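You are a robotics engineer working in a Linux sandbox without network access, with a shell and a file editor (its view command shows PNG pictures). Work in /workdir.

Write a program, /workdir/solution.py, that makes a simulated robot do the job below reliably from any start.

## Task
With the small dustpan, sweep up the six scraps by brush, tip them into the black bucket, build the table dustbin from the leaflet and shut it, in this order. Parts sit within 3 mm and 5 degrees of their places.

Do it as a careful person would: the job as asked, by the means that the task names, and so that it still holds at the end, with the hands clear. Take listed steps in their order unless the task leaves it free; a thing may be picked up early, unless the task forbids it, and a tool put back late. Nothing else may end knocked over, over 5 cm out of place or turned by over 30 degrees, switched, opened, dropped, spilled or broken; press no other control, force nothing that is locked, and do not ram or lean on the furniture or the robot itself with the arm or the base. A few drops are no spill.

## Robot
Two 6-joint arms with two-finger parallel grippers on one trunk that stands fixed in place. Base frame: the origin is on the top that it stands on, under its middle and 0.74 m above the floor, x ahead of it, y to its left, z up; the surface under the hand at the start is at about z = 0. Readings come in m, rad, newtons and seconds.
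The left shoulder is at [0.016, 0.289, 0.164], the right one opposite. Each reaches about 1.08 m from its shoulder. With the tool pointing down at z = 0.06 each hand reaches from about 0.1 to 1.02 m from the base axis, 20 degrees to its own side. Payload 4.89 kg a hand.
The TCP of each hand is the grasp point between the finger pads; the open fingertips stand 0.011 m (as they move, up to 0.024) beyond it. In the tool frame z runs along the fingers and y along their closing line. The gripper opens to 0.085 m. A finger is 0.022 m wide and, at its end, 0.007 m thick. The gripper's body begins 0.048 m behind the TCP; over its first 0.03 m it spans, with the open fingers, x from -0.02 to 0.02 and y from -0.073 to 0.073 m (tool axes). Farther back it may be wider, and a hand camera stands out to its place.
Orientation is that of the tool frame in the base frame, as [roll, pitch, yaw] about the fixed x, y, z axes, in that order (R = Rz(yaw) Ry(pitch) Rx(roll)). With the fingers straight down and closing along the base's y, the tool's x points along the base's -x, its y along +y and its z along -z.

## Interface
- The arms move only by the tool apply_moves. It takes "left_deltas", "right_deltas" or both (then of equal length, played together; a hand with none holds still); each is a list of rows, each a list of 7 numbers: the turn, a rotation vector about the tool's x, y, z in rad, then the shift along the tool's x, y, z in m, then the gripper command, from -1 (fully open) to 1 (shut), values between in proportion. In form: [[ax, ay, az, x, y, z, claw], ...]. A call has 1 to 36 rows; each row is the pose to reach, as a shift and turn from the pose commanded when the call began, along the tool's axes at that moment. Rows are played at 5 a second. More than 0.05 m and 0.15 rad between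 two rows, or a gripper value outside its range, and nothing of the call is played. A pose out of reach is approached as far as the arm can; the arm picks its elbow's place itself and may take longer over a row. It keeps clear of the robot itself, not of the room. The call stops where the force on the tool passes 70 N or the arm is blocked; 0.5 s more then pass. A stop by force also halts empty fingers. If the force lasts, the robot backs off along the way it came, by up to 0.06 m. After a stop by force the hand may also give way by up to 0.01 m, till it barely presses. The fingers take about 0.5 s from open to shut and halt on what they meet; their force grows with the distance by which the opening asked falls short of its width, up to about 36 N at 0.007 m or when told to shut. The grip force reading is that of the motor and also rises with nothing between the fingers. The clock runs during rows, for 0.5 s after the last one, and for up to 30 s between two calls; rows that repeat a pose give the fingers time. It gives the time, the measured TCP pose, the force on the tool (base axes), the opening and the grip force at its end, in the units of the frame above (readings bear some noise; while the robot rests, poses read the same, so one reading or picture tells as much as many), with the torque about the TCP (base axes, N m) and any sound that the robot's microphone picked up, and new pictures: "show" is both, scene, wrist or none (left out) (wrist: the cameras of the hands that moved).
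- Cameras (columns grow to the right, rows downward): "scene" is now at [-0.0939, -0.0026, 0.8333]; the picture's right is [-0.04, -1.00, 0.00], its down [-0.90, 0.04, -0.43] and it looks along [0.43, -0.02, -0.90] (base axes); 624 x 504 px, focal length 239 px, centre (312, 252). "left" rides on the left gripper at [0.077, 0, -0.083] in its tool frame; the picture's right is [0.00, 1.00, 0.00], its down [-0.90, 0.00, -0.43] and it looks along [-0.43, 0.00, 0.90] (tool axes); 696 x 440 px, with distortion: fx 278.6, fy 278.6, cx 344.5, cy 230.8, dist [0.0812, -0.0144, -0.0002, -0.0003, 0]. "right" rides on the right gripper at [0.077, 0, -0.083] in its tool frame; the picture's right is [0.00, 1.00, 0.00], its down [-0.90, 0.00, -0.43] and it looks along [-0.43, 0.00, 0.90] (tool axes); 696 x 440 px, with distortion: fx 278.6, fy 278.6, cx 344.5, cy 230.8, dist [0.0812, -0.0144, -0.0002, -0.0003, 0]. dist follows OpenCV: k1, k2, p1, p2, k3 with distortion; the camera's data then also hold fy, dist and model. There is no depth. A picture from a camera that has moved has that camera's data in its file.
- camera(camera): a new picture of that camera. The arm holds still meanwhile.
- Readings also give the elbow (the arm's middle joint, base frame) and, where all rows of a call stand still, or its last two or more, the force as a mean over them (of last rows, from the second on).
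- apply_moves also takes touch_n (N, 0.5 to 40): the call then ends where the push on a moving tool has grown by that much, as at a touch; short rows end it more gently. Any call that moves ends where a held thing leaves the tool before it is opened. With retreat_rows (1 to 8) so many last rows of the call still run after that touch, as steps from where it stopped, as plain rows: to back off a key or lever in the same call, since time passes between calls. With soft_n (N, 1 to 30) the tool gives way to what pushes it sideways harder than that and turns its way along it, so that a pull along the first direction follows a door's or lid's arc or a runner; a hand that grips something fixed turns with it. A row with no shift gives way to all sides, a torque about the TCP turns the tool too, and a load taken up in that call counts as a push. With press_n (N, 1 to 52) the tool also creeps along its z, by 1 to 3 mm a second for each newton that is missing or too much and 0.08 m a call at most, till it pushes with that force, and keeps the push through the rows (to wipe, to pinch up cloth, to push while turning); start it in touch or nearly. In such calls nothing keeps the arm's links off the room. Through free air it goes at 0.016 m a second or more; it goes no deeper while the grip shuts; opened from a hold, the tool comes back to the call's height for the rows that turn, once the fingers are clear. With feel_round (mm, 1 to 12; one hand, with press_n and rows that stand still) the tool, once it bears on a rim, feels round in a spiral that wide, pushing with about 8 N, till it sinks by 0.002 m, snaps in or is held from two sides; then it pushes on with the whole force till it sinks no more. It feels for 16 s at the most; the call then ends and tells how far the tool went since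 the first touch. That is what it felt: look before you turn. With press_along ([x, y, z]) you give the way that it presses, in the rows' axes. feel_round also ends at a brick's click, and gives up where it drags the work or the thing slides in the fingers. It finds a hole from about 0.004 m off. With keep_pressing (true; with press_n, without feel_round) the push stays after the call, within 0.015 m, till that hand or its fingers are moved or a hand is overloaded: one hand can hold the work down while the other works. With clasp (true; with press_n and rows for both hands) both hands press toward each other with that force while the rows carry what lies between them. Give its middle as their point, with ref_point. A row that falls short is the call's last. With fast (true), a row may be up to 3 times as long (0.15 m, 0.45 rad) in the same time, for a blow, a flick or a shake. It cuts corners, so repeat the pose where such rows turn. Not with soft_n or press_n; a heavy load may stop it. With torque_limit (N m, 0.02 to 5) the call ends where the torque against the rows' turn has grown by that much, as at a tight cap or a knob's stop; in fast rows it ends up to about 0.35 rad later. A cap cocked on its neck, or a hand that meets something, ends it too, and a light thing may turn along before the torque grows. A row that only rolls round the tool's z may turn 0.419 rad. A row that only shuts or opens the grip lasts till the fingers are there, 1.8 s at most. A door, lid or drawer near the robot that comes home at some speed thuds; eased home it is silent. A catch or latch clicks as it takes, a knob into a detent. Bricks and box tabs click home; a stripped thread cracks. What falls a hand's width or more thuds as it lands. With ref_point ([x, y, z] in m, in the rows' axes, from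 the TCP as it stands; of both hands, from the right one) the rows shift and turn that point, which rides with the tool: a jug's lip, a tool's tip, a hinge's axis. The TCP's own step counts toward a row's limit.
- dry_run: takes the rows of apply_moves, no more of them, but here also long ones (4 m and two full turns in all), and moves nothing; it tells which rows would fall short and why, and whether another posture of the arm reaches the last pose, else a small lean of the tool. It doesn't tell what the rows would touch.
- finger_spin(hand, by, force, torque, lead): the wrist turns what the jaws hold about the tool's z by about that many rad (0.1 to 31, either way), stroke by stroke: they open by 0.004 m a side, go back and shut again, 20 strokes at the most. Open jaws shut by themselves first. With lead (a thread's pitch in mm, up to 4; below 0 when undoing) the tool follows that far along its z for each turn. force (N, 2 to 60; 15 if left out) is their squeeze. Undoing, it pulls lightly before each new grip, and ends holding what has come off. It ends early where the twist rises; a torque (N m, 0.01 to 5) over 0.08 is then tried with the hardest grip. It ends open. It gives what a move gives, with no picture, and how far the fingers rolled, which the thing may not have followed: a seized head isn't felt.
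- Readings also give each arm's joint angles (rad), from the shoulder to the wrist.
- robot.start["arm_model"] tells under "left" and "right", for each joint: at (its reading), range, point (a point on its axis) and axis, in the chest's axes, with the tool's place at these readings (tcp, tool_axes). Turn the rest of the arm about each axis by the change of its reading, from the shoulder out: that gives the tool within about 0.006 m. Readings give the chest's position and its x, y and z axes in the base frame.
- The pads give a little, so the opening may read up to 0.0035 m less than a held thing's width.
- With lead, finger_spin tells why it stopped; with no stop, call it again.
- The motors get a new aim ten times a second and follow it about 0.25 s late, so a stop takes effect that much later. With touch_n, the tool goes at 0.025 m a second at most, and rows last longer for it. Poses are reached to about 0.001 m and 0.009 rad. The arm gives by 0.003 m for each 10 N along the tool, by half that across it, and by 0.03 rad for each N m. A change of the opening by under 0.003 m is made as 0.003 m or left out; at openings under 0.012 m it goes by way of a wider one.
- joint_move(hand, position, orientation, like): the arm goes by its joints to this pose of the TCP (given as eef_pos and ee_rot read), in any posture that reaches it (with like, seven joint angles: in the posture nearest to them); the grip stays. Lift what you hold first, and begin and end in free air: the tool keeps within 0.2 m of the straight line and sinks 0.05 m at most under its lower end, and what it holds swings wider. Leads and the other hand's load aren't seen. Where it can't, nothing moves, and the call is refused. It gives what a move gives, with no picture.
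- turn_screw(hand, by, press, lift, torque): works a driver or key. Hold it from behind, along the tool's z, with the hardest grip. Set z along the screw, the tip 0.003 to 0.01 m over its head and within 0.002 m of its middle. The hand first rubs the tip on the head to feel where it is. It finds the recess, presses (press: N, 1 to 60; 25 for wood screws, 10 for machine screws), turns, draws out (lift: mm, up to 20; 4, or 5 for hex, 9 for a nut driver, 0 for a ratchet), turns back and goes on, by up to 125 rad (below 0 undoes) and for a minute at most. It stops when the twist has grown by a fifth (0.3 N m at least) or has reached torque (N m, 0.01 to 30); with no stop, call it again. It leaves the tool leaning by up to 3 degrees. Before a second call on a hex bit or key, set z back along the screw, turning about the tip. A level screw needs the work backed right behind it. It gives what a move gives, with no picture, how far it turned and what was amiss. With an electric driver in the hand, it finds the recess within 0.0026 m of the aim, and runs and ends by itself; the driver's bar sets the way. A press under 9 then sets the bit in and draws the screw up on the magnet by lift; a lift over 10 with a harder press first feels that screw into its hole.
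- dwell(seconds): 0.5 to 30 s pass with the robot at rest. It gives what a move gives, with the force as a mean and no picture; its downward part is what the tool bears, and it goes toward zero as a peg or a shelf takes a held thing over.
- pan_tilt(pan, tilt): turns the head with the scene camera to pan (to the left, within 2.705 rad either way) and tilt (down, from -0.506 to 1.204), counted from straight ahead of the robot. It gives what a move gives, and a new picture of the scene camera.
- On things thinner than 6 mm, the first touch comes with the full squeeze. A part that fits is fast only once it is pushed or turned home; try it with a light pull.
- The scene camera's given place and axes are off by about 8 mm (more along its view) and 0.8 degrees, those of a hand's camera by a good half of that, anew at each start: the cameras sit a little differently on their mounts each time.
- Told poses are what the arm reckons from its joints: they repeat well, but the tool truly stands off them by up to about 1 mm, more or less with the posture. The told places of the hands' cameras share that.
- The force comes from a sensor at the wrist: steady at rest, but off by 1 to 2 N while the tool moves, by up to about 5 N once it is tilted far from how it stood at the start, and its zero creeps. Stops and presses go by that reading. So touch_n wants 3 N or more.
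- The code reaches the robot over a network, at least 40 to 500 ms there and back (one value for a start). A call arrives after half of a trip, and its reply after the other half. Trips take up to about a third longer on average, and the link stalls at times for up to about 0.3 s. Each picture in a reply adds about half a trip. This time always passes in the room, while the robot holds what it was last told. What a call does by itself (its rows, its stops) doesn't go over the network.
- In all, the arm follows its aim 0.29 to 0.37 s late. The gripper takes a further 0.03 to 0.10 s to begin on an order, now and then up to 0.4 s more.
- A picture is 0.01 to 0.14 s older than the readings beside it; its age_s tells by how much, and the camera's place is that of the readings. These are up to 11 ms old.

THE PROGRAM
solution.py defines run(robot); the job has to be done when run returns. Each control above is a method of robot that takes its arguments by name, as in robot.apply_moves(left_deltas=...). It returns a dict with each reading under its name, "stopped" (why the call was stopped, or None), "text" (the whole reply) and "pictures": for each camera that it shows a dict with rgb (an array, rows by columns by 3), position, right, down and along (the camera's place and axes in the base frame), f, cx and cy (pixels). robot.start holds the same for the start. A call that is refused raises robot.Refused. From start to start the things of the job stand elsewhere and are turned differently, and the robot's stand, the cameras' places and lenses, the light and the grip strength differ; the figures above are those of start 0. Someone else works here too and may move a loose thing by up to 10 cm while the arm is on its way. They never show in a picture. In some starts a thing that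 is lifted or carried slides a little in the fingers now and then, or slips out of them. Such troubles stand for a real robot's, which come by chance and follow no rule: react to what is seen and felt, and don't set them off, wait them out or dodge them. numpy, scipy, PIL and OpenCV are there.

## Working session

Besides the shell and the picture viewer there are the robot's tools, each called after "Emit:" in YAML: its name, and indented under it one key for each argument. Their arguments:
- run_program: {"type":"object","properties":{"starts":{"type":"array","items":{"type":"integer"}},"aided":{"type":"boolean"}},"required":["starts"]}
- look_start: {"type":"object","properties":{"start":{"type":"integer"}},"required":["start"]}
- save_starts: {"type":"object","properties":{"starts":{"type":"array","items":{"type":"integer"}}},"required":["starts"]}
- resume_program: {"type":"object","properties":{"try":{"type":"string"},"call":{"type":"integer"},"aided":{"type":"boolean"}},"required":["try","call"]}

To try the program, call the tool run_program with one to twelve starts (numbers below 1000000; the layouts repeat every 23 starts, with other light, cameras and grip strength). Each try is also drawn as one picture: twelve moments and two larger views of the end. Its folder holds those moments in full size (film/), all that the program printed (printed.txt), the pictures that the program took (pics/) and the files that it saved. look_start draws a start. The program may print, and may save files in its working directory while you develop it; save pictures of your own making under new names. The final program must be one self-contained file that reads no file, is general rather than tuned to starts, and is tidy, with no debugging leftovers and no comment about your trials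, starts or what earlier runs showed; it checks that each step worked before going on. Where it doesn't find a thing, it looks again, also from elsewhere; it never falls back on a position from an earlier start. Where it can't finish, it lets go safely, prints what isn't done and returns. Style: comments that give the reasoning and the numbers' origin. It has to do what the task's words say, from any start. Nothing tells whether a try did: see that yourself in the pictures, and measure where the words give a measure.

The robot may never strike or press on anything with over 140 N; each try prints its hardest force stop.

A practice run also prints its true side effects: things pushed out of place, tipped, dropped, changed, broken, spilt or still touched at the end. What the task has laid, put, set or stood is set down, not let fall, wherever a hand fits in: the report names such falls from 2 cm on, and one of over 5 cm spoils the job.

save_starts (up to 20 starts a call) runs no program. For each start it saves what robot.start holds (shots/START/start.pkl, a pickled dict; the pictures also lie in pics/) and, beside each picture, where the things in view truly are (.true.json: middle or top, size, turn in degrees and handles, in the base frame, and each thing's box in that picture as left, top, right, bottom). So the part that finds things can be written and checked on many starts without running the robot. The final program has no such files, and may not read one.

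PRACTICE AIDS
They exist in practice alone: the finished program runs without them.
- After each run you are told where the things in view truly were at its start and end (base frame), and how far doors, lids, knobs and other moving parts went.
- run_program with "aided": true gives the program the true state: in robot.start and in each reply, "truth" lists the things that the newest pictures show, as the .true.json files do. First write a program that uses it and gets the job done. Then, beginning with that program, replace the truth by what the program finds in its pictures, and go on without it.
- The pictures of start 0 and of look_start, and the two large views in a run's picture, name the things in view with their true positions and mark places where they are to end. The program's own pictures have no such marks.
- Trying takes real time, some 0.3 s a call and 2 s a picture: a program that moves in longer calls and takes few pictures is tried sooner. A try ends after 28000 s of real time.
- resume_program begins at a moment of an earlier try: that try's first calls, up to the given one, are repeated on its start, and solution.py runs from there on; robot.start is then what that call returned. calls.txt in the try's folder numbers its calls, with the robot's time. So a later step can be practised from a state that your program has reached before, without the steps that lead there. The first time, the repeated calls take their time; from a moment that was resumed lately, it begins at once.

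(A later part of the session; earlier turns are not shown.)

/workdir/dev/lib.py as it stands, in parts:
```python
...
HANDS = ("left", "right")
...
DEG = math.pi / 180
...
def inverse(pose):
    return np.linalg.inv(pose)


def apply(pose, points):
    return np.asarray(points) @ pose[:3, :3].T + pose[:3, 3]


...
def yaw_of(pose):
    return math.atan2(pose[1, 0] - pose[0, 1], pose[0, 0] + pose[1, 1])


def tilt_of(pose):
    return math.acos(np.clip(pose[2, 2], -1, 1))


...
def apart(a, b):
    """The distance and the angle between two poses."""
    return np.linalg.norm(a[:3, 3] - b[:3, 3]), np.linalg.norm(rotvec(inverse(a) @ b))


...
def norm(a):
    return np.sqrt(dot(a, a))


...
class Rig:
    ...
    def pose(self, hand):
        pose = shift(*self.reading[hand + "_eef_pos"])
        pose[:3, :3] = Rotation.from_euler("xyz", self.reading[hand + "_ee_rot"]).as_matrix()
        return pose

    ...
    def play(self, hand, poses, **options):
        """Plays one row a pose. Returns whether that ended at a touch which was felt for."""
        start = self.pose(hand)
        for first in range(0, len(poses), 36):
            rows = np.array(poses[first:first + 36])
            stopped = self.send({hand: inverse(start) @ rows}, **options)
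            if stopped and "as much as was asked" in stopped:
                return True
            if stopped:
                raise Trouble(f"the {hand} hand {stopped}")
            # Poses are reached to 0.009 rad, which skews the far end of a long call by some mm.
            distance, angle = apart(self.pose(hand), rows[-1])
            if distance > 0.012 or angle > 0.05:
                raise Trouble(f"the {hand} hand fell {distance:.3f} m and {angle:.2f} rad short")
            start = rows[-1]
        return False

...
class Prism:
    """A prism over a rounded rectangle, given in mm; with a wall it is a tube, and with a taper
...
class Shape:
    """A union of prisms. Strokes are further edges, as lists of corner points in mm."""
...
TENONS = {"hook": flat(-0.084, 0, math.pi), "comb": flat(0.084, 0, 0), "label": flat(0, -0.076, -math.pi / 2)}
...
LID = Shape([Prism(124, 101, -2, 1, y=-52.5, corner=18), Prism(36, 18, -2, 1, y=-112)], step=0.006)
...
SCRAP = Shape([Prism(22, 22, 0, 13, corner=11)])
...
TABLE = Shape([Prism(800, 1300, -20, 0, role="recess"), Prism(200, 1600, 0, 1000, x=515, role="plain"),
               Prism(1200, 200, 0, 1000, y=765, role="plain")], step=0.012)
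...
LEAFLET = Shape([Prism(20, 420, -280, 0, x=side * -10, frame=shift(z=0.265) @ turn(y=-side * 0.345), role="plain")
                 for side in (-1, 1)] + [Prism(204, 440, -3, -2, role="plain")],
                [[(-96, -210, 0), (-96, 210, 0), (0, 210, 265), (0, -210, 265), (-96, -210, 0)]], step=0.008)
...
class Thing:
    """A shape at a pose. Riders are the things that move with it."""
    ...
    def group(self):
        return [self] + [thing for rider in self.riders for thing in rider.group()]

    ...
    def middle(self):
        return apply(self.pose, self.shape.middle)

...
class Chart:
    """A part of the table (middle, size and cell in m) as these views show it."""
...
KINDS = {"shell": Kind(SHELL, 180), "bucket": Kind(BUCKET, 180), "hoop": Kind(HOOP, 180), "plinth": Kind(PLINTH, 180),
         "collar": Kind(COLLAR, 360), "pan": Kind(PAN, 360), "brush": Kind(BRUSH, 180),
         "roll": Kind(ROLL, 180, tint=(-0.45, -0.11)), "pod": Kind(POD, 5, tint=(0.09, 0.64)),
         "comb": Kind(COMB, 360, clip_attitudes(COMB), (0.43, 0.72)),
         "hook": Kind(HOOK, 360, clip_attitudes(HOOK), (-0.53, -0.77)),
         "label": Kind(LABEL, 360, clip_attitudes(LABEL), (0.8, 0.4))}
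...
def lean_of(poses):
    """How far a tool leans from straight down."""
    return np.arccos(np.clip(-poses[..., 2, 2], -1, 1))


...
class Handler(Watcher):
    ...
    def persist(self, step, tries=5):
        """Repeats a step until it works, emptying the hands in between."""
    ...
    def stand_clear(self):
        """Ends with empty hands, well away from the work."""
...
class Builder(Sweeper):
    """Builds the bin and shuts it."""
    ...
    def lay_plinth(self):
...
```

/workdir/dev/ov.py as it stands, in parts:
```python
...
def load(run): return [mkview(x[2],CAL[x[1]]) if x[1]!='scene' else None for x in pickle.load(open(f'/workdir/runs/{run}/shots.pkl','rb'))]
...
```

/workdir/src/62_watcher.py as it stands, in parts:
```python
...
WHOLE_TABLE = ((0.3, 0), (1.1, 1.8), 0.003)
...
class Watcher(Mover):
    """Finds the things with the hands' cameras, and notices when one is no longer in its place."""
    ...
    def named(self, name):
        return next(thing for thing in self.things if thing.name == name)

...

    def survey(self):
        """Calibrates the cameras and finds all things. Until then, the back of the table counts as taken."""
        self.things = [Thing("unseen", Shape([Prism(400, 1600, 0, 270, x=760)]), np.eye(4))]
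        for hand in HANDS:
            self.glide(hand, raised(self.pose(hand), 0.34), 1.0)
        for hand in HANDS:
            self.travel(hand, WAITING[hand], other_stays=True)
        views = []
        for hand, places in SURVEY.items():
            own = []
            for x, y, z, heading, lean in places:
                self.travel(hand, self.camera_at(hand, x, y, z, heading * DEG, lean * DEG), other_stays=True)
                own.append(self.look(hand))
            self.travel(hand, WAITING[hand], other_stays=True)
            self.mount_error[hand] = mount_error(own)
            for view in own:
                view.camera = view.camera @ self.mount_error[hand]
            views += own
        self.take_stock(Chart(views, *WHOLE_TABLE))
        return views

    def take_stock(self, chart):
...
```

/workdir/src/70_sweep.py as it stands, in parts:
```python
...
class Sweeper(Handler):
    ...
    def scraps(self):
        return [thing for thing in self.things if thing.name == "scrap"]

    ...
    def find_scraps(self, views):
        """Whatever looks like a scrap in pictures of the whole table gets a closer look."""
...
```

```bash
cd /workdir; cat src/70_sweep.py
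```

```text
# ---------------------------------------------------------------------------------------
# Sweeping. The pan stands on the table before the scraps. Strokes are given in the pan's
# frame, as rows of x, y and heading of the brush; heading 0 leads straight into the pan.
# ---------------------------------------------------------------------------------------

SCRAP_RADIUS = 0.009
BRISTLES = np.array([0.0385, 0.014])      # half their width and depth
MOUTH, DEEPEST = -0.03, 0.042             # where the brush runs straight from, and where it stops


def strokes_from(starts, headings):
    """Strokes that curve from these starts to the pan's mouth and then run straight in."""
    mouth, t = np.array([0, MOUTH]), np.linspace(0, 1, 40)[:, None, None]
    starts = np.minimum(starts, (np.inf, MOUTH - 0.015))
    handle = 0.4 * norm(mouth - starts)[:, None]
    second, third = starts + handle * np.column_stack([-np.sin(headings), np.cos(headings)]), mouth - handle * (0, 1)
    curve = (1 - t) ** 3 * starts + 3 * t * (1 - t) ** 2 * second + 3 * t * t * (1 - t) * third + t ** 3 * mouth
    places = np.concatenate([curve, np.linspace(mouth, (0, DEEPEST), 19)[1:, None] + 0 * starts])
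    way = np.gradient(places, axis=0)
    return np.dstack([places, np.arctan2(-way[..., 0], way[..., 1])]).transpose(1, 0, 2)


def bearing_of(scraps):
    """The heading that pushes scraps toward the pan's mouth."""
    return np.arctan2(scraps[:, 0], np.maximum(-scraps[:, 1], 0.02))


def strokes_for(scraps, turned=1.0, back=0.04, aside=0.0):
    """A stroke for each scrap, which begins so far behind it."""
    headings = bearing_of(scraps) * turned
    sine, cosine = np.sin(headings), np.cos(headings)
    return strokes_from(scraps + np.column_stack([back * sine + aside * cosine, aside * sine - back * cosine]), headings)


def brush_poses(pan, stroke):
    """The bristles pass 2 mm over the table, and rise with the 3 mm of the pan's ramp."""
    return np.array([pan @ flat(x, y, heading, np.interp(y, (-0.02, 0.005), (0.002, 0.005))) for x, y, heading in stroke])


def beside_brush(spots, rows):
    """Where spots (stroke, spot, xy) lie across and along the brush, and those two directions."""
    side = np.column_stack([np.cos(rows[:, 2]), np.sin(rows[:, 2])])[:, None]
    ahead = side[..., ::-1] * (-1, 1)
    return dot(spots - rows[:, None, :2], side), dot(spots - rows[:, None, :2], ahead), side, ahead


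def brushed(spots, strokes):
    """Where scraps (stroke, scrap, xy) end up, if they are discs that the brush and each other push."""
    for rows in strokes.transpose(1, 0, 2):
        across, along, side, ahead = beside_brush(spots, rows)
        forward, sideways = BRISTLES[1] + SCRAP_RADIUS - along, BRISTLES[0] + SCRAP_RADIUS - np.abs(across)
        met = (forward > 0) & (along > -BRISTLES[1]) & (sideways > 0)
        glancing = sideways < 0.8 * SCRAP_RADIUS
        spots = spots + (met * ~glancing * forward)[..., None] * ahead + (met * glancing * sideways * np.sign(across))[..., None] * side
        between = spots[:, :, None] - spots[:, None]
        spots = spots + (between * (np.maximum(2 * SCRAP_RADIUS / (norm(between) + 1e-6) - 1, 0) / 2)[..., None]).sum(2)
    return spots


def work_left(spots):
    """About how many more strokes' worth each scrap is. One that is wider of the middle than
    0.046 m at the lip fouls the pan's wall, and one beside the pan is lost for this round."""
    x, y = np.abs(spots[..., 0]), spots[..., 1]
    wide = np.maximum(x - 0.025 - 0.6 * np.maximum(MOUTH - y, 0), 0)
    return np.where((y > 0.03) & (x < 0.046), 0, 1 + 30 * np.minimum(wide, 0.05) + 2 * ((y > -0.012) & (x > 0.046)))


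class Sweeper(Handler):
    """Sweeps the scraps into the pan and tips them into the bucket."""

    def scraps(self):
        return [thing for thing in self.things if thing.name == "scrap"]

    def litter(self, views, middle, size, least):
        return Chart(views, middle, size, 0.002).litter(self.table, self.in_sight(*self.scraps()), least)

    def look_for_scraps(self, spot, count, pan=None):
        """Looks closely at the table round a spot, and notes the scraps that lie there now, and
        where the pan stands, which a stroke may have shoved."""
        views = self.look_at(spot, 0.27, count, (15, 30, 45))
        if not views:
            raise NoWay("no camera can see the scraps")
        if pan and not self.follow_up(pan, views, ON_TABLE) and not self.follow_up(pan, views, 3 * np.array(ON_TABLE)):
            self.find(pan)
        found = [place for place in self.litter(views, spot[:2], 0.4, 0.6) if norm(place - spot) < 0.17]
        self.things = self.others(*[scrap for scrap in self.scraps() if norm(scrap.pose[:3, 3] - spot) < 0.17])
        self.things += [Thing("scrap", SCRAP, shift(*place)) for place in found]

    def find_scraps(self, views):
        """Whatever looks like a scrap in pictures of the whole table gets a closer look."""
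        self.things = self.others(*self.scraps())
        suspects = np.array(self.litter(views, self.table.pose[:2, 3], (0.78, 1.28), 0.55)).reshape(-1, 3)
        for _ in range(6):
            if len(suspects):
                spot = suspects[norm(suspects - suspects[0]) < 0.14].mean(0)
                self.look_for_scraps(spot, 3)
                suspects = suspects[norm(suspects - spot) > 0.14]

    def plan_sweep(self, heap):
        """Where to stand the pan for a heap of scraps: its pose, the brush's tracks and the loose
        things that are in the way of either."""
        pan, brush = self.named("pan"), self.named("brush")
        things, plans = self.others(pan, brush, *self.scraps()), []
        for heading, gap, aside in itertools.product(np.arange(0, 360, 15) * DEG, (0.035, 0.06), (0, -0.02, 0.02)):
            spots = apply(turn(z=-heading), heap)
            pose = turn(z=heading) @ shift((spots[:, 0].min() + spots[:, 0].max()) / 2 + aside, spots[:, 1].max() + gap)
            spots = apply(inverse(pose), heap)[:, :2]
            keys = brush_poses(pose, strokes_for(spots)[:, :40:13].reshape(-1, 3))
            under = apply(pose, PAN.skin)
            swept = np.concatenate([under, carried(keys, BRUSH.skin[::3]).reshape(-1, 3)])
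            met = [thing for thing in things if distance_to([thing], swept, 0.02).min() < 0.008]
            on_table = (np.abs(apply(inverse(self.table.pose), under)[:, :2]) < (0.39, 0.64)).all()
            clear = distance_to([brush] + self.scraps(), under, 0.02).min() > 0.008 and all(
                norm(swept[:, :2] - (x, y)).min() > radius for x, y, radius in FEET)
            if on_table and clear and all(thing.loose for thing in met):
                cost = 0.5 * work_left(spots).sum() + np.abs(bearing_of(spots)).max() + sum(0.4 + 8 * thing.shape.radius for thing in met)
                plans.append((cost, pose, list(keys) + [brush_poses(pose, [(0, DEEPEST, 0)])[0]], met))
        best = (np.inf,)
        for cost, pose, keys, met in sorted(plans, key=lambda plan: plan[0]):
            if cost >= best[0]:
                break
            rest = self.others(pan, brush, *self.scraps(), *met)
            tracks = [Track([key @ turn(z=flip) for key in keys], False, 0) for flip in (0, math.pi)]
            for thing, use, beside in ((pan, [lowering(pose)], brush), (brush, tracks, pan.twin(pose))):
                # Without a direct way, a tool has to be set down in between, or something cleared away.
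                ways = self.ways(thing, use, rest + [beside]) if cost < best[0] else []
                cost += ways[0].cost if ways else 3 if cost < best[0] and any(self.holds(thing, use, rest + [beside]).values()) else np.inf
            best = min(best, (cost, pose, tracks, met), key=lambda plan: plan[0])
        if np.isinf(best[0]):
            raise NoWay("there is no place from which to sweep the scraps up")
        return best[1:]

    def tipping(self, bucket):
        """The tracks that tip the pan over a long wall of a bucket at this pose. The lip, 110 mm
        wide, stays 7 mm over the mouth of 112 by 92 mm, and a little short of its middle."""
        return [Track([bucket @ flat(0, 0, flip, 0.121 + height) @ shift(y=0.01) @ turn(x=angle * DEG) for angle, height in
                       ((-8, 0.035), (0, 0.004), (15, 0), (30, 0), (45, 0), (60, 0), (72, 0))], False, 0) for flip in (0, math.pi)]

    def ready_bucket(self):
        """Moves the bucket if the pan cannot be tipped into it where it stands."""
        pan, bucket = self.named("pan"), self.named("bucket")

        def served(pose):
            things = self.others(pan, bucket) + [bucket.twin(pose)]
            tracks = [track for track in self.tipping(pose)
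                      if distance_to(things[:-1], carried(np.array(track.poses), PAN.skin), 0.03).min() > 0.01]
            return any(self.workable(pan, way) for way in self.ways(pan, tracks, things)[:3])

        if not served(bucket.pose):
            places = itertools.islice(filter(served, self.free_places(bucket, near=np.array([0.35, 0.1, 0]))), 6)
            tracks = [lowering(pose, cost=i / 20) for i, pose in enumerate(places)]
            if not tracks:
                raise NoWay("there is no place for the bucket at which the pan could be tipped")
            self.bring(bucket, tracks)

    def stroke(self, hand, flip):
        """Makes the stroke that promises to leave the least work. Returns whether there was one."""
        pan, brush = self.named("pan"), self.load[hand]
        spots = apply(inverse(pan.pose), [scrap.pose[:3, 3] for scrap in self.scraps()])[:, :2]
        near = spots[(norm(spots) < 0.3) & (spots[:, 1] < 0.01)]
        if not len(near):
            return False
        count = 500
        strokes = strokes_for(near[RANDOM.integers(len(near), size=count)], *RANDOM.uniform((0, 0.032, -0.028), (1.8, 0.06, 0.028), (count, 3)).T)
        # The brush must come down beside the scraps, for it flicks away one that it lands on.
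        across, along = beside_brush(spots[None], strokes[:, 0])[:2]
        strokes = strokes[outside(np.abs(across) - BRISTLES[0], np.abs(along) - BRISTLES[1]).min(1) > SCRAP_RADIUS + 0.007]
        # The scraps' places are known to some 3 mm, so each stroke is tried on several guesses.
        left = np.mean([work_left(brushed(spots + RANDOM.normal(0, 0.003, spots.shape) + 0 * strokes[:, :1, :2], strokes)).sum(1)
                        for _ in range(4)], 0)
        cost = left + 0.25 * np.abs(np.diff(strokes[..., 2])).sum(1)
        things, load = self.others(brush, *self.scraps()), self.load_points(hand)
        for i in [i for i in np.argsort(cost) if left[i] < work_left(spots).sum() - 0.3][:80]:
            tools = brush_poses(pan.pose, strokes[i]) @ turn(z=flip) @ inverse(self.hold[hand])
            before = np.concatenate([[shift(z=0.035) @ tools[0]], tools[:40:3]])
            if (self.slack(hand, tools[::3], self.gap(hand), things, WORK).min() > 0
                    and distance_to(things, carried(before, load), 0.02).min() > 0.005):
                self.travel(hand, before[0], then=tools[::8])
                self.check_load(hand, self.look(hand))
                tools = brush_poses(pan.pose, strokes[i]) @ turn(z=flip) @ inverse(self.hold[hand])
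                self.glide(hand, tools[0], 0.2)
                self.follow(hand, tools[1:], 0.2)
                # Backing off first frees the bristles, so that they lift no scrap.
                self.glide(hand, pan.pose @ shift(0, -0.012, 0.002) @ inverse(pan.pose) @ tools[-1], 0.15)
                self.glide(hand, shift(z=0.06) @ self.pose(hand), 0.3)
                return True
        return False

    def brush_in(self, tracks, whim):
        """Strokes and looks in turn, for as long as that gets scraps into the pan."""
        pan, brush = self.named("pan"), self.named("brush")
        way = self.take(brush, tracks, whim)
        flip = math.pi * (way.track is tracks[1])
        for _ in range(10):
            self.look_for_scraps(apply(pan.pose, (0, -0.08, 0)), 2, pan)
            if not self.scraps() or not self.stroke(way.hand, flip):
                break
        self.put_back(brush)

    def tip(self, whim):
        pan, bucket = self.named("pan"), self.named("bucket")
        way = self.take(pan, self.tipping(bucket.pose), whim)
        hand, poses = way.hand, np.array(way.track.poses)
        self.travel(hand, poses[0] @ inverse(self.hold[hand]), then=poses @ inverse(self.hold[hand]))
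        view, before = self.look(hand), bucket.pose.copy()
        self.check_load(hand, view)
        if not self.follow_up(bucket, [view], ON_TABLE):
            self.lose(bucket)
            raise Trouble("the bucket is not where it was")
        tools = bucket.pose @ inverse(before) @ poses @ inverse(self.hold[hand])
        self.follow(hand, tools[:2], 0.3)
        self.follow(hand, lines(tools[1:]), 0.35)
        # A shake along the pan's floor loosens what still clings.
        shake = shift(*0.008 * poses[-1][:3, 1]) @ tools[-1]
        self.play(hand, [shake, tools[-1]] * 3 + [tools[-1]] * 2)
        self.follow(hand, lines(tools[::-1]), 0.7)
        self.put_back(pan)

    def pan_is_empty(self):
        pan = self.named("pan")
        floor = apply(pan.pose, (0, 0.058, 0))
        views = self.look_at(floor, 0.25, 2, (10, 25))
        self.follow_up(pan, views, ON_TABLE)
        chart = Chart(views, floor[:2], 0.16, 0.002)
        where = (np.abs(apply(inverse(pan.pose), chart.grid)[..., :2] - (0, 0.058)) < (0.046, 0.034)).all(-1)
        return ndimage.gaussian_filter(chart.oddness(self.in_sight(), 0.009, where), 2).max() < 0.55

    def set_up(self, _):
        """Clears the way to a heap of scraps and sets the pan before it. Returns the brush's tracks."""
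        pan, brush = self.named("pan"), self.named("brush")
        self.catch_up()
        spots = np.array([scrap.pose[:3, 3] for scrap in self.scraps()])
        together = norm(spots[:, None] - spots) < 0.16
        pose, tracks, blockers = self.plan_sweep(spots[together[together.sum(1).argmax()]])
        self.reserved["sweeping"] = [pan.twin(pose)] + [brush.twin(key) for key in tracks[0].poses]
        for thing in blockers:
            self.put_aside(thing)
        self.bring(pan, [lowering(pose)])
        self.ready_bucket()
        return tracks

    def sweep(self, views):
        self.find_scraps(views)
        if not self.scraps():
            self.find_scraps(self.scan())
        if not self.scraps():
            raise Stuck("no scraps are to be seen")
        for _ in range(5):
            tracks = self.persist(self.set_up)
            self.persist(functools.partial(self.brush_in, tracks))
            for _ in range(3):
                self.persist(self.tip)
                if self.pan_is_empty():
                    break
            else:
                raise Stuck("something stays in the pan")
            del self.reserved["sweeping"]
            self.find_scraps(self.scan())
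            if not self.scraps():
                return
        raise Stuck(f"{len(self.scraps())} scraps are still on the table")
```

```bash
cd /workdir; cat src/80_build.py src/90_run.py dev/fake.py dev/why.py dev/sv.py; cat build.py lg
```

```text
# ---------------------------------------------------------------------------------------
# Building, in the order of the leaflet. Seats are poses in the plinth's frame, whose -y is
# the bin's front; the heights are those at which the parts come to rest.
# ---------------------------------------------------------------------------------------

FLIPS = (0, math.pi)
FLOOR, LEDGE, SHELL_TOP, COLLAR_FOOT, CLIP_FOOT = 0.012, 0.046, 0.150, 0.140, 0.145
UNCLICKED = 0.001      # how much higher a part rests before it has clicked
COLLAR_TOP = COLLAR_FOOT + 0.03
# The spots on which the two hands press for each click. A part clicks only under a straight
# push, and the clips sit outside the bin's foot, so that the other hand must hold it down.
PRESS = {"shell": [[(side * 0.0635, 0, SHELL_TOP + UNCLICKED) for side in (-1, 1)],
                   [(0, side * 0.0535, SHELL_TOP + UNCLICKED) for side in (-1, 1)]],
         "collar": [[(side * 0.0595, 0, COLLAR_TOP + UNCLICKED) for side in (-1, 1)]],
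         "hook": [[(-0.081, 0, CLIP_FOOT + 0.023), (0.0595, 0, COLLAR_TOP)]],
         "comb": [[(0.081, 0, CLIP_FOOT + 0.023), (-0.0595, 0, COLLAR_TOP)]],
         "label": [[(side * 0.003, -0.074, CLIP_FOOT + 0.023), (side * 0.0595, 0.005, COLLAR_TOP)] for side in (-1, 1)]}
PUSHES = (5, 10, 15, 20, 25, 30)      # N a hand; the task gives 6 to 30 N for push fits


def finished_bin(site):
    """The outside of the finished bin, with its lid open, at this pose of the plinth."""
    collar, lid = Thing("collar", COLLAR, site @ shift(z=COLLAR_FOOT)), open_lid()
    lid.move(collar.pose)
    return [Thing("shell", SHELL, site @ shift(z=FLOOR)), collar, lid] + [
        Thing(name, KINDS[name].shape, site @ shift(z=CLIP_FOOT) @ frame) for name, frame in TENONS.items()]


def lid_strokes(site):
    """Tool paths on which the front edge of the shut fingertips leads the lid down, 95 mm from
    its hinge. They begin behind the open lid and end on the shut one."""
    hinge = site @ shift(z=COLLAR_FOOT) @ HINGE
    spots = [apply(turn(x=-angle), (0, -0.095, 0.001)) + (0, 0.011, 0) for angle in np.linspace(108, 0, 19) * DEG]
    return [np.array([hinge @ shift(*spot) @ turn(y=lean) @ turn(z=side * math.pi / 2) @ DOWN @ shift(z=-tip_reach(0)) for spot in spots])
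            for lean in np.array([0, -15, 15]) * DEG for side in (-1, 1)]


class Builder(Sweeper):
    """Builds the bin and shuts it."""

    def press_poses(self, name, site, things):
        """Poses in which the shut fingertips of both hands bear on a part's spots, or None. The hands
        lean apart by the same angle, so that their pushes cancel but for the downward part."""
        best = (np.inf, None)
        for spots, order, lean in itertools.product(PRESS[name], (1, -1), np.array([12, 18, 25]) * DEG):
            spots, options = apply(site, spots)[::order], []
            for hand, spot, away in zip(HANDS, spots, spots - spots[::-1]):
                leaning = flat(*spot[:2], math.atan2(away[1], away[0]), spot[2]) @ turn(y=lean) @ DOWN
                poses = np.array([leaning @ turn(z=roll) @ shift(z=-tip_reach(0)) for roll in np.arange(4) * math.pi / 2])
                free = np.min([self.slack(hand, poses @ shift(z=-back), 0, things, WORK).min(1) for back in (0.008, 0.04)], 0) > 0
                # Shut, the fingertips are 22 by 14 mm; they bear best with their long side across the lean.
                options.append([(0.3 * (i % 2 == 0) + 0.05 * abs(joints(hand, poses)[0][i, 5]), poses[i], figure(hand, poses[i:i + 1], 0)[0])
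                                for i in np.flatnonzero(free)])
            for left, right in itertools.product(*options):
                gap = ball_gaps(left[2], right[2])
                cost = left[0] + right[0] + 2 * lean + 20 * max(0.07 - gap, 0)
                if gap > ARMS_APART + 0.003 and cost < best[0]:
                    best = (cost, {"left": left[1], "right": right[1]})
        return best[1]

    def lid_stroke(self, site, things):
        """A hand and its path for shutting the lid, or None."""
        for path, hand in itertools.product(lid_strokes(site), HANDS):
            poses = np.concatenate([[shift(z=0.04) @ path[0]], path[:-1], [shift(z=0.05) @ path[-1]]])
            if self.slack(hand, poses, 0, [thing for thing in things if thing.name != "lid"], WORK).min() > 0:
                return hand, path
        return None

    def choose_site(self):
        """A pose for the plinth at which both hands can work on the bin, and the loose things that
        lie too near it. Best is the middle of the table, with the bin's front toward the robot."""
        plinth = self.named("plinth")
        outline = np.mgrid[-0.065:0.066:0.01, -0.055:0.056:0.01, 0:1].T.reshape(-1, 3)
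        sites = [(-0.8, plinth.pose @ turn(z=flip)) for flip in FLIPS] + [
            (0, flat(x, y, yaw * DEG)) for x in np.arange(0.2, 0.39, 0.02) for y in np.arange(-0.12, 0.13, 0.02) for yaw in (-90, -70, -110)]
        ranked = []
        for cost, site in sites:
            # The parts that go on after the shell must still be within reach beside it.
            near = [thing for thing in self.in_sight(plinth) if thing.room(apply(site, outline)).min()
                    < (0.05 if thing.name in TENONS else 0.008 if thing.name in ("roll", "pod", "lid") else 0.025)]
            near = [thing for thing in near if thing.name != "lid"]
            # The shoulders swing 0.22 m round the arms' columns, at the height of the bin.
            between = all(norm(site[:2, 3] - (SHOULDER * MIRROR[hand])[:2]) > 0.35 for hand in HANDS)
            if between and all(thing.loose for thing in near):
                cost += 4 * norm(site[:2, 3] - (0.29, 0)) + 0.8 * wrap(yaw_of(site) + math.pi / 2) ** 2
                ranked.append((cost + sum(0.6 + 3 * thing.shape.radius for thing in near), site, near))
        for _, site, near in sorted(ranked, key=lambda entry: entry[0])[:60]:
            fixed = [thing for thing in self.things if not thing.loose and thing.name != "lid"]
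            whole = finished_bin(site)
            if self.lid_stroke(site, fixed + whole) and all(
                    self.press_poses(name, site, fixed + (whole[:1] if name == "shell" else whole)) for name in PRESS):
                return site, near
        raise NoWay("there is no place at which both hands can build the bin")

    def lay_plinth(self):
        self.catch_up()
        plinth = self.named("plinth")
        site, near = self.choose_site()
        self.reserved["bin"] = [Thing("site", Shape([Prism(200, 180, 0, 150)]), site)]
        for thing in near:
            self.put_aside(thing)
        if not same_place("plinth", plinth.pose, site, 0.005, 0.1):
            self.bring(plinth, [lowering(site @ turn(z=flip)) for flip in FLIPS])
        plinth.pose = min((plinth.pose @ turn(z=flip) for flip in FLIPS), key=lambda pose: apart(pose, site)[1])
        plinth.loose = False

    def seat(self, thing, seats, entry, shorts=(0,), play=0.003):
        """Puts a part on the bin, at any of its seats, and sees that it lies there. It meets its seat
        at the entry height; where the fingers have no room it is let go one of the shorts above it."""
        plinth = self.named("plinth")

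        def once(whim):
            tracks = [lowering(plinth.pose @ shift(z=short) @ seat, entry - short, 100 * short) for seat in seats for short in shorts]
            way = self.take(thing, tracks, whim)
            seat = seats[[track is way.track for track in tracks].index(True) // len(shorts)]
            self.heard = ""
            self.put(way.hand, way.track, plinth)
            thing.put(plinth.pose @ seat)
            if not self.sits(thing, seat, [self.look(way.hand)], 0.0015, play) and not self.sits(
                    thing, seat, self.look_at(thing.middle(), 0.2, 3), 0.005, play):
                raise Trouble(f"the {thing.name} does not sit in its place")
            if thing.name in PRESS:
                thing.put(plinth.pose @ seat)

        self.persist(once)
        plinth.riders.append(thing)
        thing.loose = False

    def sits(self, thing, seat, views, doubt, play):
        """Whether the pictures show a part within the play (and the task's 5 degrees) of its seat."""
        plinth, tilt = self.named("plinth"), min(doubt / thing.shape.radius, 0.15)
        self.missing = [other for other in self.missing if other is not thing]
        self.follow_up(plinth, views, (0.0015, 0.0015, 0.0005, 0, 0, 0.02))
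        if not self.follow_up(thing, views, (doubt, doubt, doubt, tilt, tilt, tilt)):
            self.lose(thing)
            return False
        return same_place(thing.name, thing.pose, plinth.pose @ seat, play, 5 * DEG)

    def press(self, name):
        """Presses on a part's spots with both hands, harder step by step, until it clicks."""
        poses = self.press_poses(name, self.named("plinth").pose, self.things)
        if not poses:
            raise NoWay(f"the hands have no room to press the {name}")
        first, second = RANDOM.permutation(HANDS)
        for hand in (first, second):
            self.grip(hand, 0)
            self.travel(hand, poses[hand] @ shift(z=-0.04), then=[poses[hand]], other_stays=hand == second)
        for hand in HANDS:
            self.feel(hand, poses[hand] @ shift(z=-0.005), force=3)
        try:
            for push in PUSHES:
                self.send({hand: np.tile(np.eye(4), (8, 1, 1)) for hand in HANDS}, press_n=push)
                if "snap" in self.heard:
                    break
        finally:
            # Both let go together, or the one that stayed might tip the bin.
            self.send({hand: np.array([shift(z=-back) for back in (0.004, 0.012, 0.025, 0.045)]) for hand in HANDS})

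    def click(self, thing):
        def once(_):
            if "snap" not in self.heard:
                self.press(thing.name)
            if "snap" not in self.heard:
                self.follow_up(self.named("plinth"), self.look_at(thing.middle(), 0.25), ON_TABLE)
                raise Trouble(f"the {thing.name} does not click")
        self.persist(once, 3)
        thing.move(shift(z=-UNCLICKED))
        if "pop" in self.heard and thing.name != "shell":
            # A joint below has come apart; a push on the collar shuts both that there are.
            self.heard = ""
            self.press("collar")

    def lay_rolls(self):
        rolls = sorted((thing for thing in self.things if thing.name == "roll"), key=lambda roll: roll.middle()[1])
        places = sorted((-POCKET * MM, POCKET * MM), key=lambda x: apply(self.named("plinth").pose, (x, 0, 0))[1])
        for roll, x in zip(rolls, places):
            self.seat(roll, [flat(x, 0, flip, FLOOR + 0.0125) @ turn(y=rolled) @ shift(z=-0.0125)
                             for flip in FLIPS for rolled in np.array([0, -30, 30]) * DEG], 0.01, (0, 0.004))

    def lay_pod(self):
        self.seat(self.named("pod"), [flat(0, 0, yaw, FLOOR) for yaw in np.arange(0, 360, 30) * DEG], 0.01)

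    def fit_shell(self):
        self.seat(self.named("shell"), [flat(0, 0, flip, FLOOR + UNCLICKED) for flip in FLIPS], 0.01)
        self.click(self.named("shell"))

    def hang_bucket(self):
        # The bucket can slide 3 mm in the shell, but hoop and collar go over it only if it is near the middle.
        self.seat(self.named("bucket"), [flat(0, 0, flip, LEDGE) for flip in FLIPS], SHELL_TOP - LEDGE, play=0.002)

    def lay_hoop(self):
        # The inner finger would meet the bucket's rim, 2 mm below the hoop's top, before the hoop is down.
        self.seat(self.named("hoop"), [flat(0, 0, flip, SHELL_TOP) for flip in FLIPS], 0.01, (0.004, 0.006))

    def fit_collar(self):
        self.seat(self.named("collar"), [shift(z=COLLAR_FOOT + UNCLICKED)], 0.021)
        self.click(self.named("collar"))

    def fit_clip(self, name):
        self.seat(self.named(name), [shift(z=CLIP_FOOT + UNCLICKED) @ TENONS[name]], 0.015, (0.0015, 0.004))
        self.click(self.named(name))

    def shut_lid(self, whim):
        plinth, lid = self.named("plinth"), self.named("lid")
        self.follow_up(plinth, self.look_at(lid.pose[:3, 3], 0.28, 1), (0.003, 0.003, 0.001, 0, 0, 0.03))
        stroke = self.lid_stroke(plinth.pose, self.things)
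        if not stroke:
            raise NoWay("no hand has room to shut the lid")
        hand, path = stroke
        self.grip(hand, 0)
        self.travel(hand, shift(z=0.04) @ path[0], then=path)
        self.feel(hand, path[0])
        self.play(hand, lines(path[:-1], 0.005), touch_n=10)
        self.feel(hand, shift(z=-0.003) @ path[-1], 0.002, 4 + 8 * whim)
        self.glide(hand, shift(z=0.06) @ self.pose(hand))
        # Of all its angles, the lid is taken to stand at the one that suits the pictures best.
        hinge = self.named("collar").pose @ HINGE
        lid.put(hinge)
        views, fits = self.look_at(lid.middle(), 0.25, 2, (50,)), []
        for angle in np.arange(0, 100, 8) * DEG:
            lid.put(hinge @ turn(x=-angle))
            fits.append((fit(lid, views, self.in_sight(), (0.001, 0.001, 0.001, 0.05, 0, 0), hinge)[0], lid.pose.copy()))
        lid.put(max(fits, key=lambda entry: entry[0])[1])
        if apart(lid.pose, hinge)[1] > 4 * DEG:
            raise Trouble("the lid still stands open")


def run(robot):
    job = Builder(robot)
    steps = {"sweep the scraps into the bucket": lambda: job.sweep(job.survey()),
             "lay the plinth": lambda: job.persist(lambda _: job.lay_plinth()),
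             "lay the rolls in": job.lay_rolls,
             "lay the pod in": job.lay_pod,
             "click the shell on": job.fit_shell,
             "hang the bucket in": job.hang_bucket,
             "lay the hoop on": job.lay_hoop,
             "click the collar on": job.fit_collar,
             **{f"click the {name} on": functools.partial(job.fit_clip, name) for name in TENONS},
             "shut the lid": lambda: job.persist(job.shut_lid, 3),
             "put the tools back": job.tidy_up}
    try:
        for what, step in list(steps.items()):
            step()
            del steps[what]
    except (Trouble, Stuck) as trouble:
        print(f"Stopped: {trouble}. Not done: {'; '.join(steps)}.")
    job.stand_clear()
import sys,pickle,time,traceback,types
sys.path.insert(0,'/workdir/dev')
import lib
from lib import *
from sv import world
class Refused(Exception): pass
class Robot:
    Refused=Refused
    def __init__(s,n):
        s.start=pickle.load(open(f'/workdir/shots/{n}/start.pkl','rb')); s.r={k:v for k,v in s.start.items() if k!='pictures'}; s.width={h:0 for h in HANDS}; s.calls=0; s.rows=0
    def apply_moves(s,**o):
        s.calls+=1; r=dict(s.r,stopped=None,heard='snap' if o.get('press_n',0)>=10 else None)
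        for h in HANDS:
            R=o.get(h+'_deltas')
            if not R: continue
            assert 1<=len(R)<=36; R=np.array(R); s.rows+=len(R)
            P=np.array([nudge(np.r_[x[3:6],x[:3]]) for x in R]); Q=np.concatenate([[np.eye(4)],P]); D=inverse(Q[:-1])@Q[1:]
            if norm(D[:,:3,3]).max()>0.05 or norm(rotvec(D)).max()>0.15: raise Refused('row too long')
            p=shift(*r[h+'_eef_pos']); p[:3,:3]=Rotation.from_euler('xyz',r[h+'_ee_rot']).as_matrix(); s.path=(h,p@Q); p=p@P[-1]
            r[h+'_eef_pos']=p[:3,3]; r[h+'_ee_rot']=Rotation.from_matrix(p[:3,:3]).as_euler('xyz'); r[h+'_finger_gap']=max((1-R[-1,6])/2*FULL_GAP,s.width[h])
        s.r=r; return r
class Job(Builder):
    def __init__(s,robot,n): super().__init__(robot); s.n=n; s.pics=0; s.picks=[]; s.true=np.array(pickle.load(open(f'/workdir/dev/cal/s{n}.pkl','rb'))); s.strokes=0
    def look(s,hand): s.pics+=1; return types.SimpleNamespace(fingers=[Thing('f',None,s.pose(hand))],camera=np.eye(4))
    def take_stock(s,chart):
        s.things=world(s.n); s.table=s.named('table'); s.named('collar').riders=[s.named('lid')]
        if s.n==4: s.named('pan').put(flat(0.135,-0.635,165*DEG+math.pi)@shift(0,-0.0855))
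    def follow_up(s,*a,**k): return True
    def inspect(s,t): s.look_at(t.middle(),0.17,3,(35,50)); s.inspected.append(t)
    def find(s,t): s.missing.remove(t)
    def litter(s,*a): return list(s.true)
    def pan_is_empty(s): return True
    def pick(s,t,w):
        s.robot.width[w.hand]=0; g=s.grip
        def grip(h,gap):
            if gap==0: s.robot.width[h]=w.grasp.width
            return g(h,gap)
        s.grip=grip
        try: super().pick(t,w)
        finally: del s.grip
        s.picks.append(f'{t.name}:{w.hand[0]}{round(lean_of(s.pose(w.hand))/DEG)}/{round(lean_of(w.track.poses[-1]@w.grasp.pose)/DEG)}')
    def let_go(s,h,g): s.robot.width[h]=0; super().let_go(h,g)
    def send(s,steps,**o):
        st=super().send(steps,**o); h,P=s.robot.path
        if s.load[h] and s.load[h].name=='brush' and len(s.true):
            B=P@s.hold[h]
            if B[:,2,3].max()<0.008 and apart(B[0],B[-1])[0]>0.02:
                B=lines(B,0.003); sg=np.sign((B[-1,:3,3]-B[0,:3,3])@B[len(B)//2,:3,1]); s.strokes+=1
                rows=np.array([(b[0,3],b[1,3],yaw_of(b)+(sg<0)*math.pi) for b in B])
                s.true=np.c_[brushed(s.true[None,:,:2],rows[None])[0],np.zeros(len(s.true))]
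                L=apply(inverse(s.named('pan').pose),s.true); s.true=s.true[~((L[:,1]>0.01)&(np.abs(L[:,0])<0.055))]
        return st
lib.mount_error=lambda v:np.eye(4); lib.Chart=lambda *a:None
lib.fit=lambda t,*a,**k:(1-abs(tilt_of(t.pose)),100)
if __name__=='__main__':
  for n in map(int,sys.argv[1:]):
    t0=time.time(); r=Robot(n); J=[]; lib.Builder=lambda robot:(J.append(Job(robot,n)),J[0])[1]
    print(f'--- {n}',flush=True)
    try: lib.run(r)
    except Exception: traceback.print_exc(limit=-3,file=sys.stdout)
    j=J[0]; p=j.named('plinth').pose
    print(f'{time.time()-t0:.0f}s calls {r.calls} rows {r.rows} pics {j.pics} strokes {j.strokes} site {p[0,3]:.2f} {p[1,3]:.2f} {yaw_of(p)/DEG:.0f}',*j.picks,flush=True)
from lib import *
def why(job,hand,poses,gap=None,things=None,spare=TRANSIT,load=NO_LOAD,other=None):
    things=job.others(job.load[hand]) if things is None else things; gap=job.gap(hand) if gap is None else gap
    S=job.slack(hand,poses,gap,things,spare,load,other); nh=len(HAND)
    names=[f'arm{i+4}' for i in range(43)]+[f'hand{i}' for i in range(nh)]+['load']*len(load)+['joints','own','forearm','wrist','loadarm','mast','other']
    B=figure(hand,poses,gap,load)[:,4:]; out=[]
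    for i,r in enumerate(S):
        if r.min()<0:
            c=r.argmin(); t=''
            if c<B.shape[1]: t=min(things,key=lambda t:t.distance(B[i,c:c+1,:3])[0]).name if things else ''
            if names[c]=='joints': q=joints(hand,poses[i:i+1])[0][0]; t=str(int(np.minimum(q-JOINT_LOW,JOINT_HIGH-q).argmin())+1)
            out.append(f'{i}:{names[c]}/{t}{r.min()*1000:.0f}')
    return f'n={len(poses)} '+' '.join(out[::1+len(out)//6])
import sys,pickle,glob,time,os
sys.path.insert(0,'/workdir/dev')
from lib import *
import lib
from mont import mont
from siftcal import campose
CAMERA_LEAN=math.atan2(0.43,0.903)
def mount_as_told(): return shift(0.077,0,-0.083)@turn(y=-CAMERA_LEAN)@turn(z=math.pi/2)
G85=gripper_shape(0.085)
def raw(n):
    s=pickle.load(open(glob.glob(f'/workdir/runs/00[89]_start{n}/survey.pkl')[0],'rb')); T={}
    for x in s:
        for t in x[2]: T[(t['name'],tuple(t['centre']))]=t
    return s,list(T.values())
def tool(r,h):
    p=shift(*r[h+'_eef_pos']); p[:3,:3]=Rotation.from_euler('xyz',r[h+'_ee_rot']).as_matrix(); return p
def body(r):
    B=[MAST]
    for h in HANDS:
        P=tool(r,h)[None]; c,rad=arm_balls(h,P,joints(h,P)[0]); B.append(np.c_[c[0],rad][:38])
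    return np.concatenate(B)
def views(n):
    s,T=raw(n); f=f'/workdir/dev/cal/{n}.pkl'; cal=pickle.load(open(f,'rb')) if os.path.exists(f) else {}; out=[]
    for h in ('right','left'):
        vs=[View(x[1],campose(x[1]),Thing('f',G85,campose(x[1])@inverse(mount_as_told())),body(x[3])) for x in s if x[0]==h]
        if h not in cal: cal[h]=mount_error(vs); pickle.dump(cal,open(f,'wb'))
        for v in vs: v.camera=v.camera@cal[h]; v.hand=h
        out+=vs
    return out,T
NAMES={'bin plinth':('plinth',PLINTH,(0,0)),'bin shell':('shell',SHELL,(0,0)),'black bucket':('bucket',BUCKET,(0,0)),'liner hoop':('hoop',HOOP,(0,0)),'lid collar':('collar',COLLAR,(0,0.0125)),
 'small dustpan':('pan',PAN,(0,-0.0855)),'hand brush':('brush',BRUSH,(0,0)),'small bag roll':('roll',ROLL,(0,0)),'charcoal pod':('pod',POD,(0,0)),'brush comb':('comb',COMB,(-0.0075,0)),'brush hook':('hook',HOOK,(0.0085,0)),'label clip':('label',LABEL,(0,0))}
def true_things(T):
    out=[]
    for t in T:
        if t['name'] not in NAMES: continue
        n,sh,off=NAMES[t['name']]; p=flat(*t['centre'][:2],t['yaw']*DEG)@shift(*off)
        if n=='hook': p=p@turn(z=math.pi)
        if n=='label': p=p@flat(0,0,-math.pi/2,0.0098)@turn(y=math.pi/2)@shift(0,0,-0.011)
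        if any(o.name==n and norm(o.pose[:3,3]-p[:3,3])<0.01 for o in out): continue
        th=Thing(n,sh,p); th.tilt=t['tilt']; out.append(th)
    return out
if __name__=='__main__':
    for n in map(int,sys.argv[1:]):
        t0=time.time(); vs,T=views(n); th=true_things(T); t1=time.time()-t0; r=[]
        for h in HANDS:
            E=[];Q=[]
            for t in th:
                if t.name in('plinth','shell','bucket','hoop','collar','pan') and not t.tilt:
                    p=t.pose.copy(); q=fit(t,[v for v in vs if v.hand==h],th,[.002,.002,0,0,0,.02])
                    if q[1]>150: E.append((t.pose-p)[:2,3]*1000); Q.append(q[0])
                    t.pose=p
            r.append(f'{h} mean {np.round(np.mean(E,0),1)} sd {np.round(np.std(E,0),1)} share {np.round(Q,2)}')
        print(n,round(t1,1),*r,flush=True)
def world(n):
    SH={'leaflet':LEAFLET,'table':TABLE,'lid':LID}
    return [Thing(k,SH[k] if k in SH else KINDS[k].shape,p) for k,p in pickle.load(open(f'/workdir/dev/cal/w{n}.pkl','rb'))]
import glob,sys
src=''.join(open(f).read() for f in sorted(glob.glob('/workdir/src/*.py')))
extra=''.join('\n'+open(f).read() for f in sys.argv[1:])
open('/workdir/solution.py','w').write(src+extra)
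compile(src+extra,'solution.py','exec')
open('/workdir/dev/lib.py','w').write(src)
print(len(src.splitlines()),'lines')
#!/bin/bash
cat /workdir/runs/${1:-$(ls /workdir/runs | tail -1)}/log.txt | sed 's/stopped in row.*tool got/TOUCH/'
```

```bash
cd /workdir; head -c 600 runs/021_start0/calls.txt; ls runs | tail -3; cat > dev/x_log.py <<'EOF'
# ---- development wrapper: logging, snapshots, resume ----
import time as _time, pickle as _pickle, os as _os, traceback as _tb, json as _json
_LOG=open('log.txt','w',buffering=1); _S=dict(calls=0,depth=0,t=0.0,truth={},t0=_time.time(),pics=0)
def L(*a): print(f"[{_S['calls']:4d} {_S['t']:5.0f}]"+' '*_S['depth'],*a,file=_LOG)
_print=print
def print(*a,**k):
    if 'file' not in k: L('PRINT',*a)
    _print(*a,**k)
class _Proxy:
    def __init__(s,r): s.r=r; s.start=r.start; s.Refused=r.Refused
    def __getattr__(s,n):
        f=getattr(s.r,n)
        def g(**k):
            _S['calls']+=1; out=f(**k); _S['t']=out.get('t',_S['t']) or _S['t']
            if n=='camera':
                _S['pics']+=1
                _S['truth']=out.get('truth') or []
            if out.get('stopped') and 'as much as was asked' not in out['stopped']: L('STOPPED',out['stopped'][:200])
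            if out.get('heard'): L('HEARD',out['heard'])
            if 'press_n' in k: L('press',k['press_n'],*[f"{h} z{out[h+'_eef_pos'][2]:.4f} F{np.round(out[h+'_force'],0)}" for h in HANDS])
            return out
        return g
_TN={'bin plinth':'plinth','bin shell':'shell','black bucket':'bucket','liner hoop':'hoop','lid collar':'collar','small dustpan':'pan','hand brush':'brush','small bag roll':'roll','charcoal pod':'pod','brush comb':'comb','brush hook':'hook','label clip':'label'}
def P(p): return f"({p[0,3]*1000:.1f} {p[1,3]*1000:.1f} {p[2,3]*1000:.1f} y{yaw_of(p)/DEG:.0f} t{tilt_of(p)/DEG:.1f})"
def _true(thing):
    c=[t for t in _S['truth'] if _TN.get(t['name'])==thing.name]
    if not c: return ''
    pts=np.concatenate([apply(t.pose,t.shape.skin) for t in (thing.group() if thing.name=='collar' else [thing])])
    t=min(c,key=lambda t:norm(np.array(t['centre'])-thing.middle()))
    return f" | true-mid {np.round((np.array(t['centre'])-thing.middle())*1000,0)} y{t['yaw']} t{t['tilt']}"
def _d(a):
    if isinstance(a,Thing): return a.name
    if isinstance(a,Way): return f"<{a.hand} w{a.grasp.width*1000:.0f} c{a.cost:.2f} at{np.round(a.grasp.pose[:3,3]*1000)} lean{lean_of(a.track.poses[-1]@a.grasp.pose)/DEG:.0f}>"
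    if isinstance(a,Track): return 'to'+P(a.poses[-1])
    if isinstance(a,np.ndarray): return P(a) if a.shape==(4,4) else str(np.round(a,3)) if a.size<5 else ''
    if isinstance(a,(str,int,float,bool,np.bool_)): return str(round(a,3) if isinstance(a,float) else a)
    return ''
def _wrap(cls,name,after=None,quiet=False):
    f=getattr(cls,name)
    def g(self,*a,**k):
        if not quiet: L(name,*filter(None,map(_d,a))); _S['depth']+=1
        try: r=f(self,*a,**k)
        except Exception as e:
            if not getattr(e,'logged',0): e.logged=1; L('RAISE',type(e).__name__,e,'in',name)
            raise
        finally:
            if not quiet: _S['depth']-=1
        if after: after(self,r,*a)
        return r
    setattr(cls,name,g)
_fit=fit; _last=[0,0]
def fit(*a,**k):
    r=_fit(*a,**k); _last[:]=r; return r
_locate=locate
def locate(t,c,o):
    r=_locate(t,c,o); L('locate',t.name,np.round(r,2),P(t.pose),_true(t)); return r
_fu=Watcher.follow_up
def _follow_up(self,t,views,doubt,frame=None):
    b=t.pose.copy(); m=t.middle(); r=_fu(self,t,views,doubt,frame)
    L(f"fu {t.name} pic{_S['pics']} {'' if r else 'NOT '}{_last[0]:.2f}/{_last[1]} d{np.round((t.middle()-m)*1000,1)} {apart(b,t.pose)[1]/DEG:.1f}deg",P(t.pose),_true(t)); return r
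Watcher.follow_up=_follow_up
for _n in 'survey find inspect lose scan'.split(): _wrap(Watcher,_n)
for _n in 'pick put bring put_aside put_back'.split(): _wrap(Handler,_n)
for _n in 'set_up brush_in tip'.split(): _wrap(Sweeper,_n)
for _n in 'seat press shut_lid'.split(): _wrap(Builder,_n)
_wrap(Sweeper,'stroke',lambda s,r,*a:L('stroke',r),True)
_wrap(Sweeper,'pan_is_empty',lambda s,r,*a:L('pan_is_empty',r,'pic',_S['pics']),True)
_wrap(Sweeper,'look_for_scraps',lambda s,r,*a:L('scraps pic',_S['pics'],[tuple(int(v) for v in np.round(apply(inverse(a[2].pose) if len(a)>2 else np.eye(4),x.pose[:3,3])[:2]*1000)) for x in s.scraps()]),True)
_wrap(Builder,'choose_site',lambda s,r,*a:L('site',P(r[0]),[t.name for t in r[1]]),True)
_wrap(Rig,'feel',lambda s,r,h,goal,*a:L('feel',h,r,'left',np.round((goal-s.pose(h))[:3,3]*1000,1),'F',np.round(s.reading[h+'_force'],0)),True)
_wrap(Rig,'grip',lambda s,r,h,gap:gap==0 and s.grasp is not None and L('grip',h,round(r*1000,1)),True)
_wrap(Mover,'travel',None,True)
_SH={'leaflet':LEAFLET,'table':TABLE,'lid':LID,'scrap':SCRAP}
def _snap(job,step):
    T=job.things; ix=lambda ts:[T.index(t) for t in ts]
    tw=lambda t:(t.name,t.pose)
    _pickle.dump(dict(step=step,calls=_S['calls'],pics=_S['pics'],things=[(t.name,t.pose,t.loose,ix(t.riders)) for t in T],mount=job.mount,mount_error=job.mount_error,claw=job.claw,
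        missing=ix(job.missing),inspected=ix(job.inspected),homes=[(T.index(t),p) for t,p in job.homes.items()],reserved={k:[tw(t) for t in v] for k,v in job.reserved.items() if isinstance(k,str)}),open(f'snap{step}.pkl','wb'))
def _restore(job,path):
    d=_pickle.load(open(path,'rb'))
    mk=lambda n,p:Thing(n,_SH[n] if n in _SH else KINDS[n].shape if n in KINDS else Shape([Prism(200,180,0,150)]),p)
    T=job.things=[mk(n,p) for n,p,_,_ in d['things']]
    for t,(_,_,loose,r) in zip(T,d['things']): t.loose=loose; t.riders=[T[i] for i in r]
    job.table=job.named('table'); job.mount,job.mount_error,job.claw=d['mount'],d['mount_error'],d['claw']
    job.missing=[T[i] for i in d['missing']]; job.inspected=[T[i] for i in d['inspected']]; job.homes={T[i]:p for i,p in d['homes']}
    job.reserved={k:[mk(*t) for t in v] for k,v in d['reserved'].items()}; _S['calls']=d['calls']; _S['pics']=d['pics']
    return d['step']
def run(robot):
    cfg=_json.load(open('/workdir/dev/cfg.json')); px=_Proxy(robot)
    if cfg.get('snap'):
        px.start=dict(robot.start,pictures={h:dict(position=[0,0,0],right=[1,0,0],down=[0,1,0],along=[0,0,1]) for h in HANDS})
    job=Builder(px); first=_restore(job,cfg['snap']) if cfg.get('snap') else 0
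    try:
        for i,(what,step) in enumerate(steps_of(job).items()):
            if i<first or i in cfg.get('skip',[]): continue
            if i>cfg.get('last',99): break
            if i: _snap(job,i)
            L(f'==== {i} {what} (real {_time.time()-_S["t0"]:.0f}s)'); step()
    except (Trouble,Stuck) as e: print('Stopped:',e)
    except Exception: L(_tb.format_exc()); print('CRASH')
    job.stand_clear(); L(f'END real {_time.time()-_S["t0"]:.0f}s cpu {_time.process_time():.0f}')
EOF
cat > src/90_run.py <<'EOF'
def steps_of(job):
    return {"find the things": job.survey,
            "sweep the scraps into the bucket": job.sweep,
            "lay the plinth": lambda: job.persist(lambda _: job.lay_plinth()),
            "lay the rolls in": job.lay_rolls,
            "lay the pod in": job.lay_pod,
            "click the shell on": job.fit_shell,
            "hang the bucket in": job.hang_bucket,
            "lay the hoop on": job.lay_hoop,
            "click the collar on": job.fit_collar,
            **{f"click the {name} on": functools.partial(job.fit_clip, name) for name in TENONS},
            "shut the lid": lambda: job.persist(job.shut_lid, 3),
            "put the tools back": job.tidy_up}


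def run(robot):
    job = Builder(robot)
    steps = steps_of(job)
    try:
        for what, step in list(steps.items()):
            step()
            del steps[what]
    except (Trouble, Stuck) as trouble:
        print(f"Stopped: {trouble}. Not done: {'; '.join(steps)}.")
    job.stand_clear()
EOF
python3 - <<'EOF'
import re
p='/workdir/src/62_watcher.py'; s=open(p).read()
s=s.replace('''        self.take_stock(Chart(views, *WHOLE_TABLE))
        return views
''','''        self.take_stock(Chart(views, *WHOLE_TABLE))
        return views
''')
open(p,'w').write(s)
p='/workdir/src/70_sweep.py'; s=open(p).read()
s=s.replace('''    def sweep(self, views):
        self.find_scraps(views)
        if not self.scraps():''','''    def survey(self):
        self.find_scraps(super().survey())

    def sweep(self):
        if not self.scraps():''')
open(p,'w').write(s)
EOF
echo '{}' > dev/cfg.json; python3 build.py dev/x_log.py
```

```text
019_start2
020_start2
021_start2
2303 lineshead: cannot open 'runs/021_start0/calls.txt' for reading: No such file or directory
```

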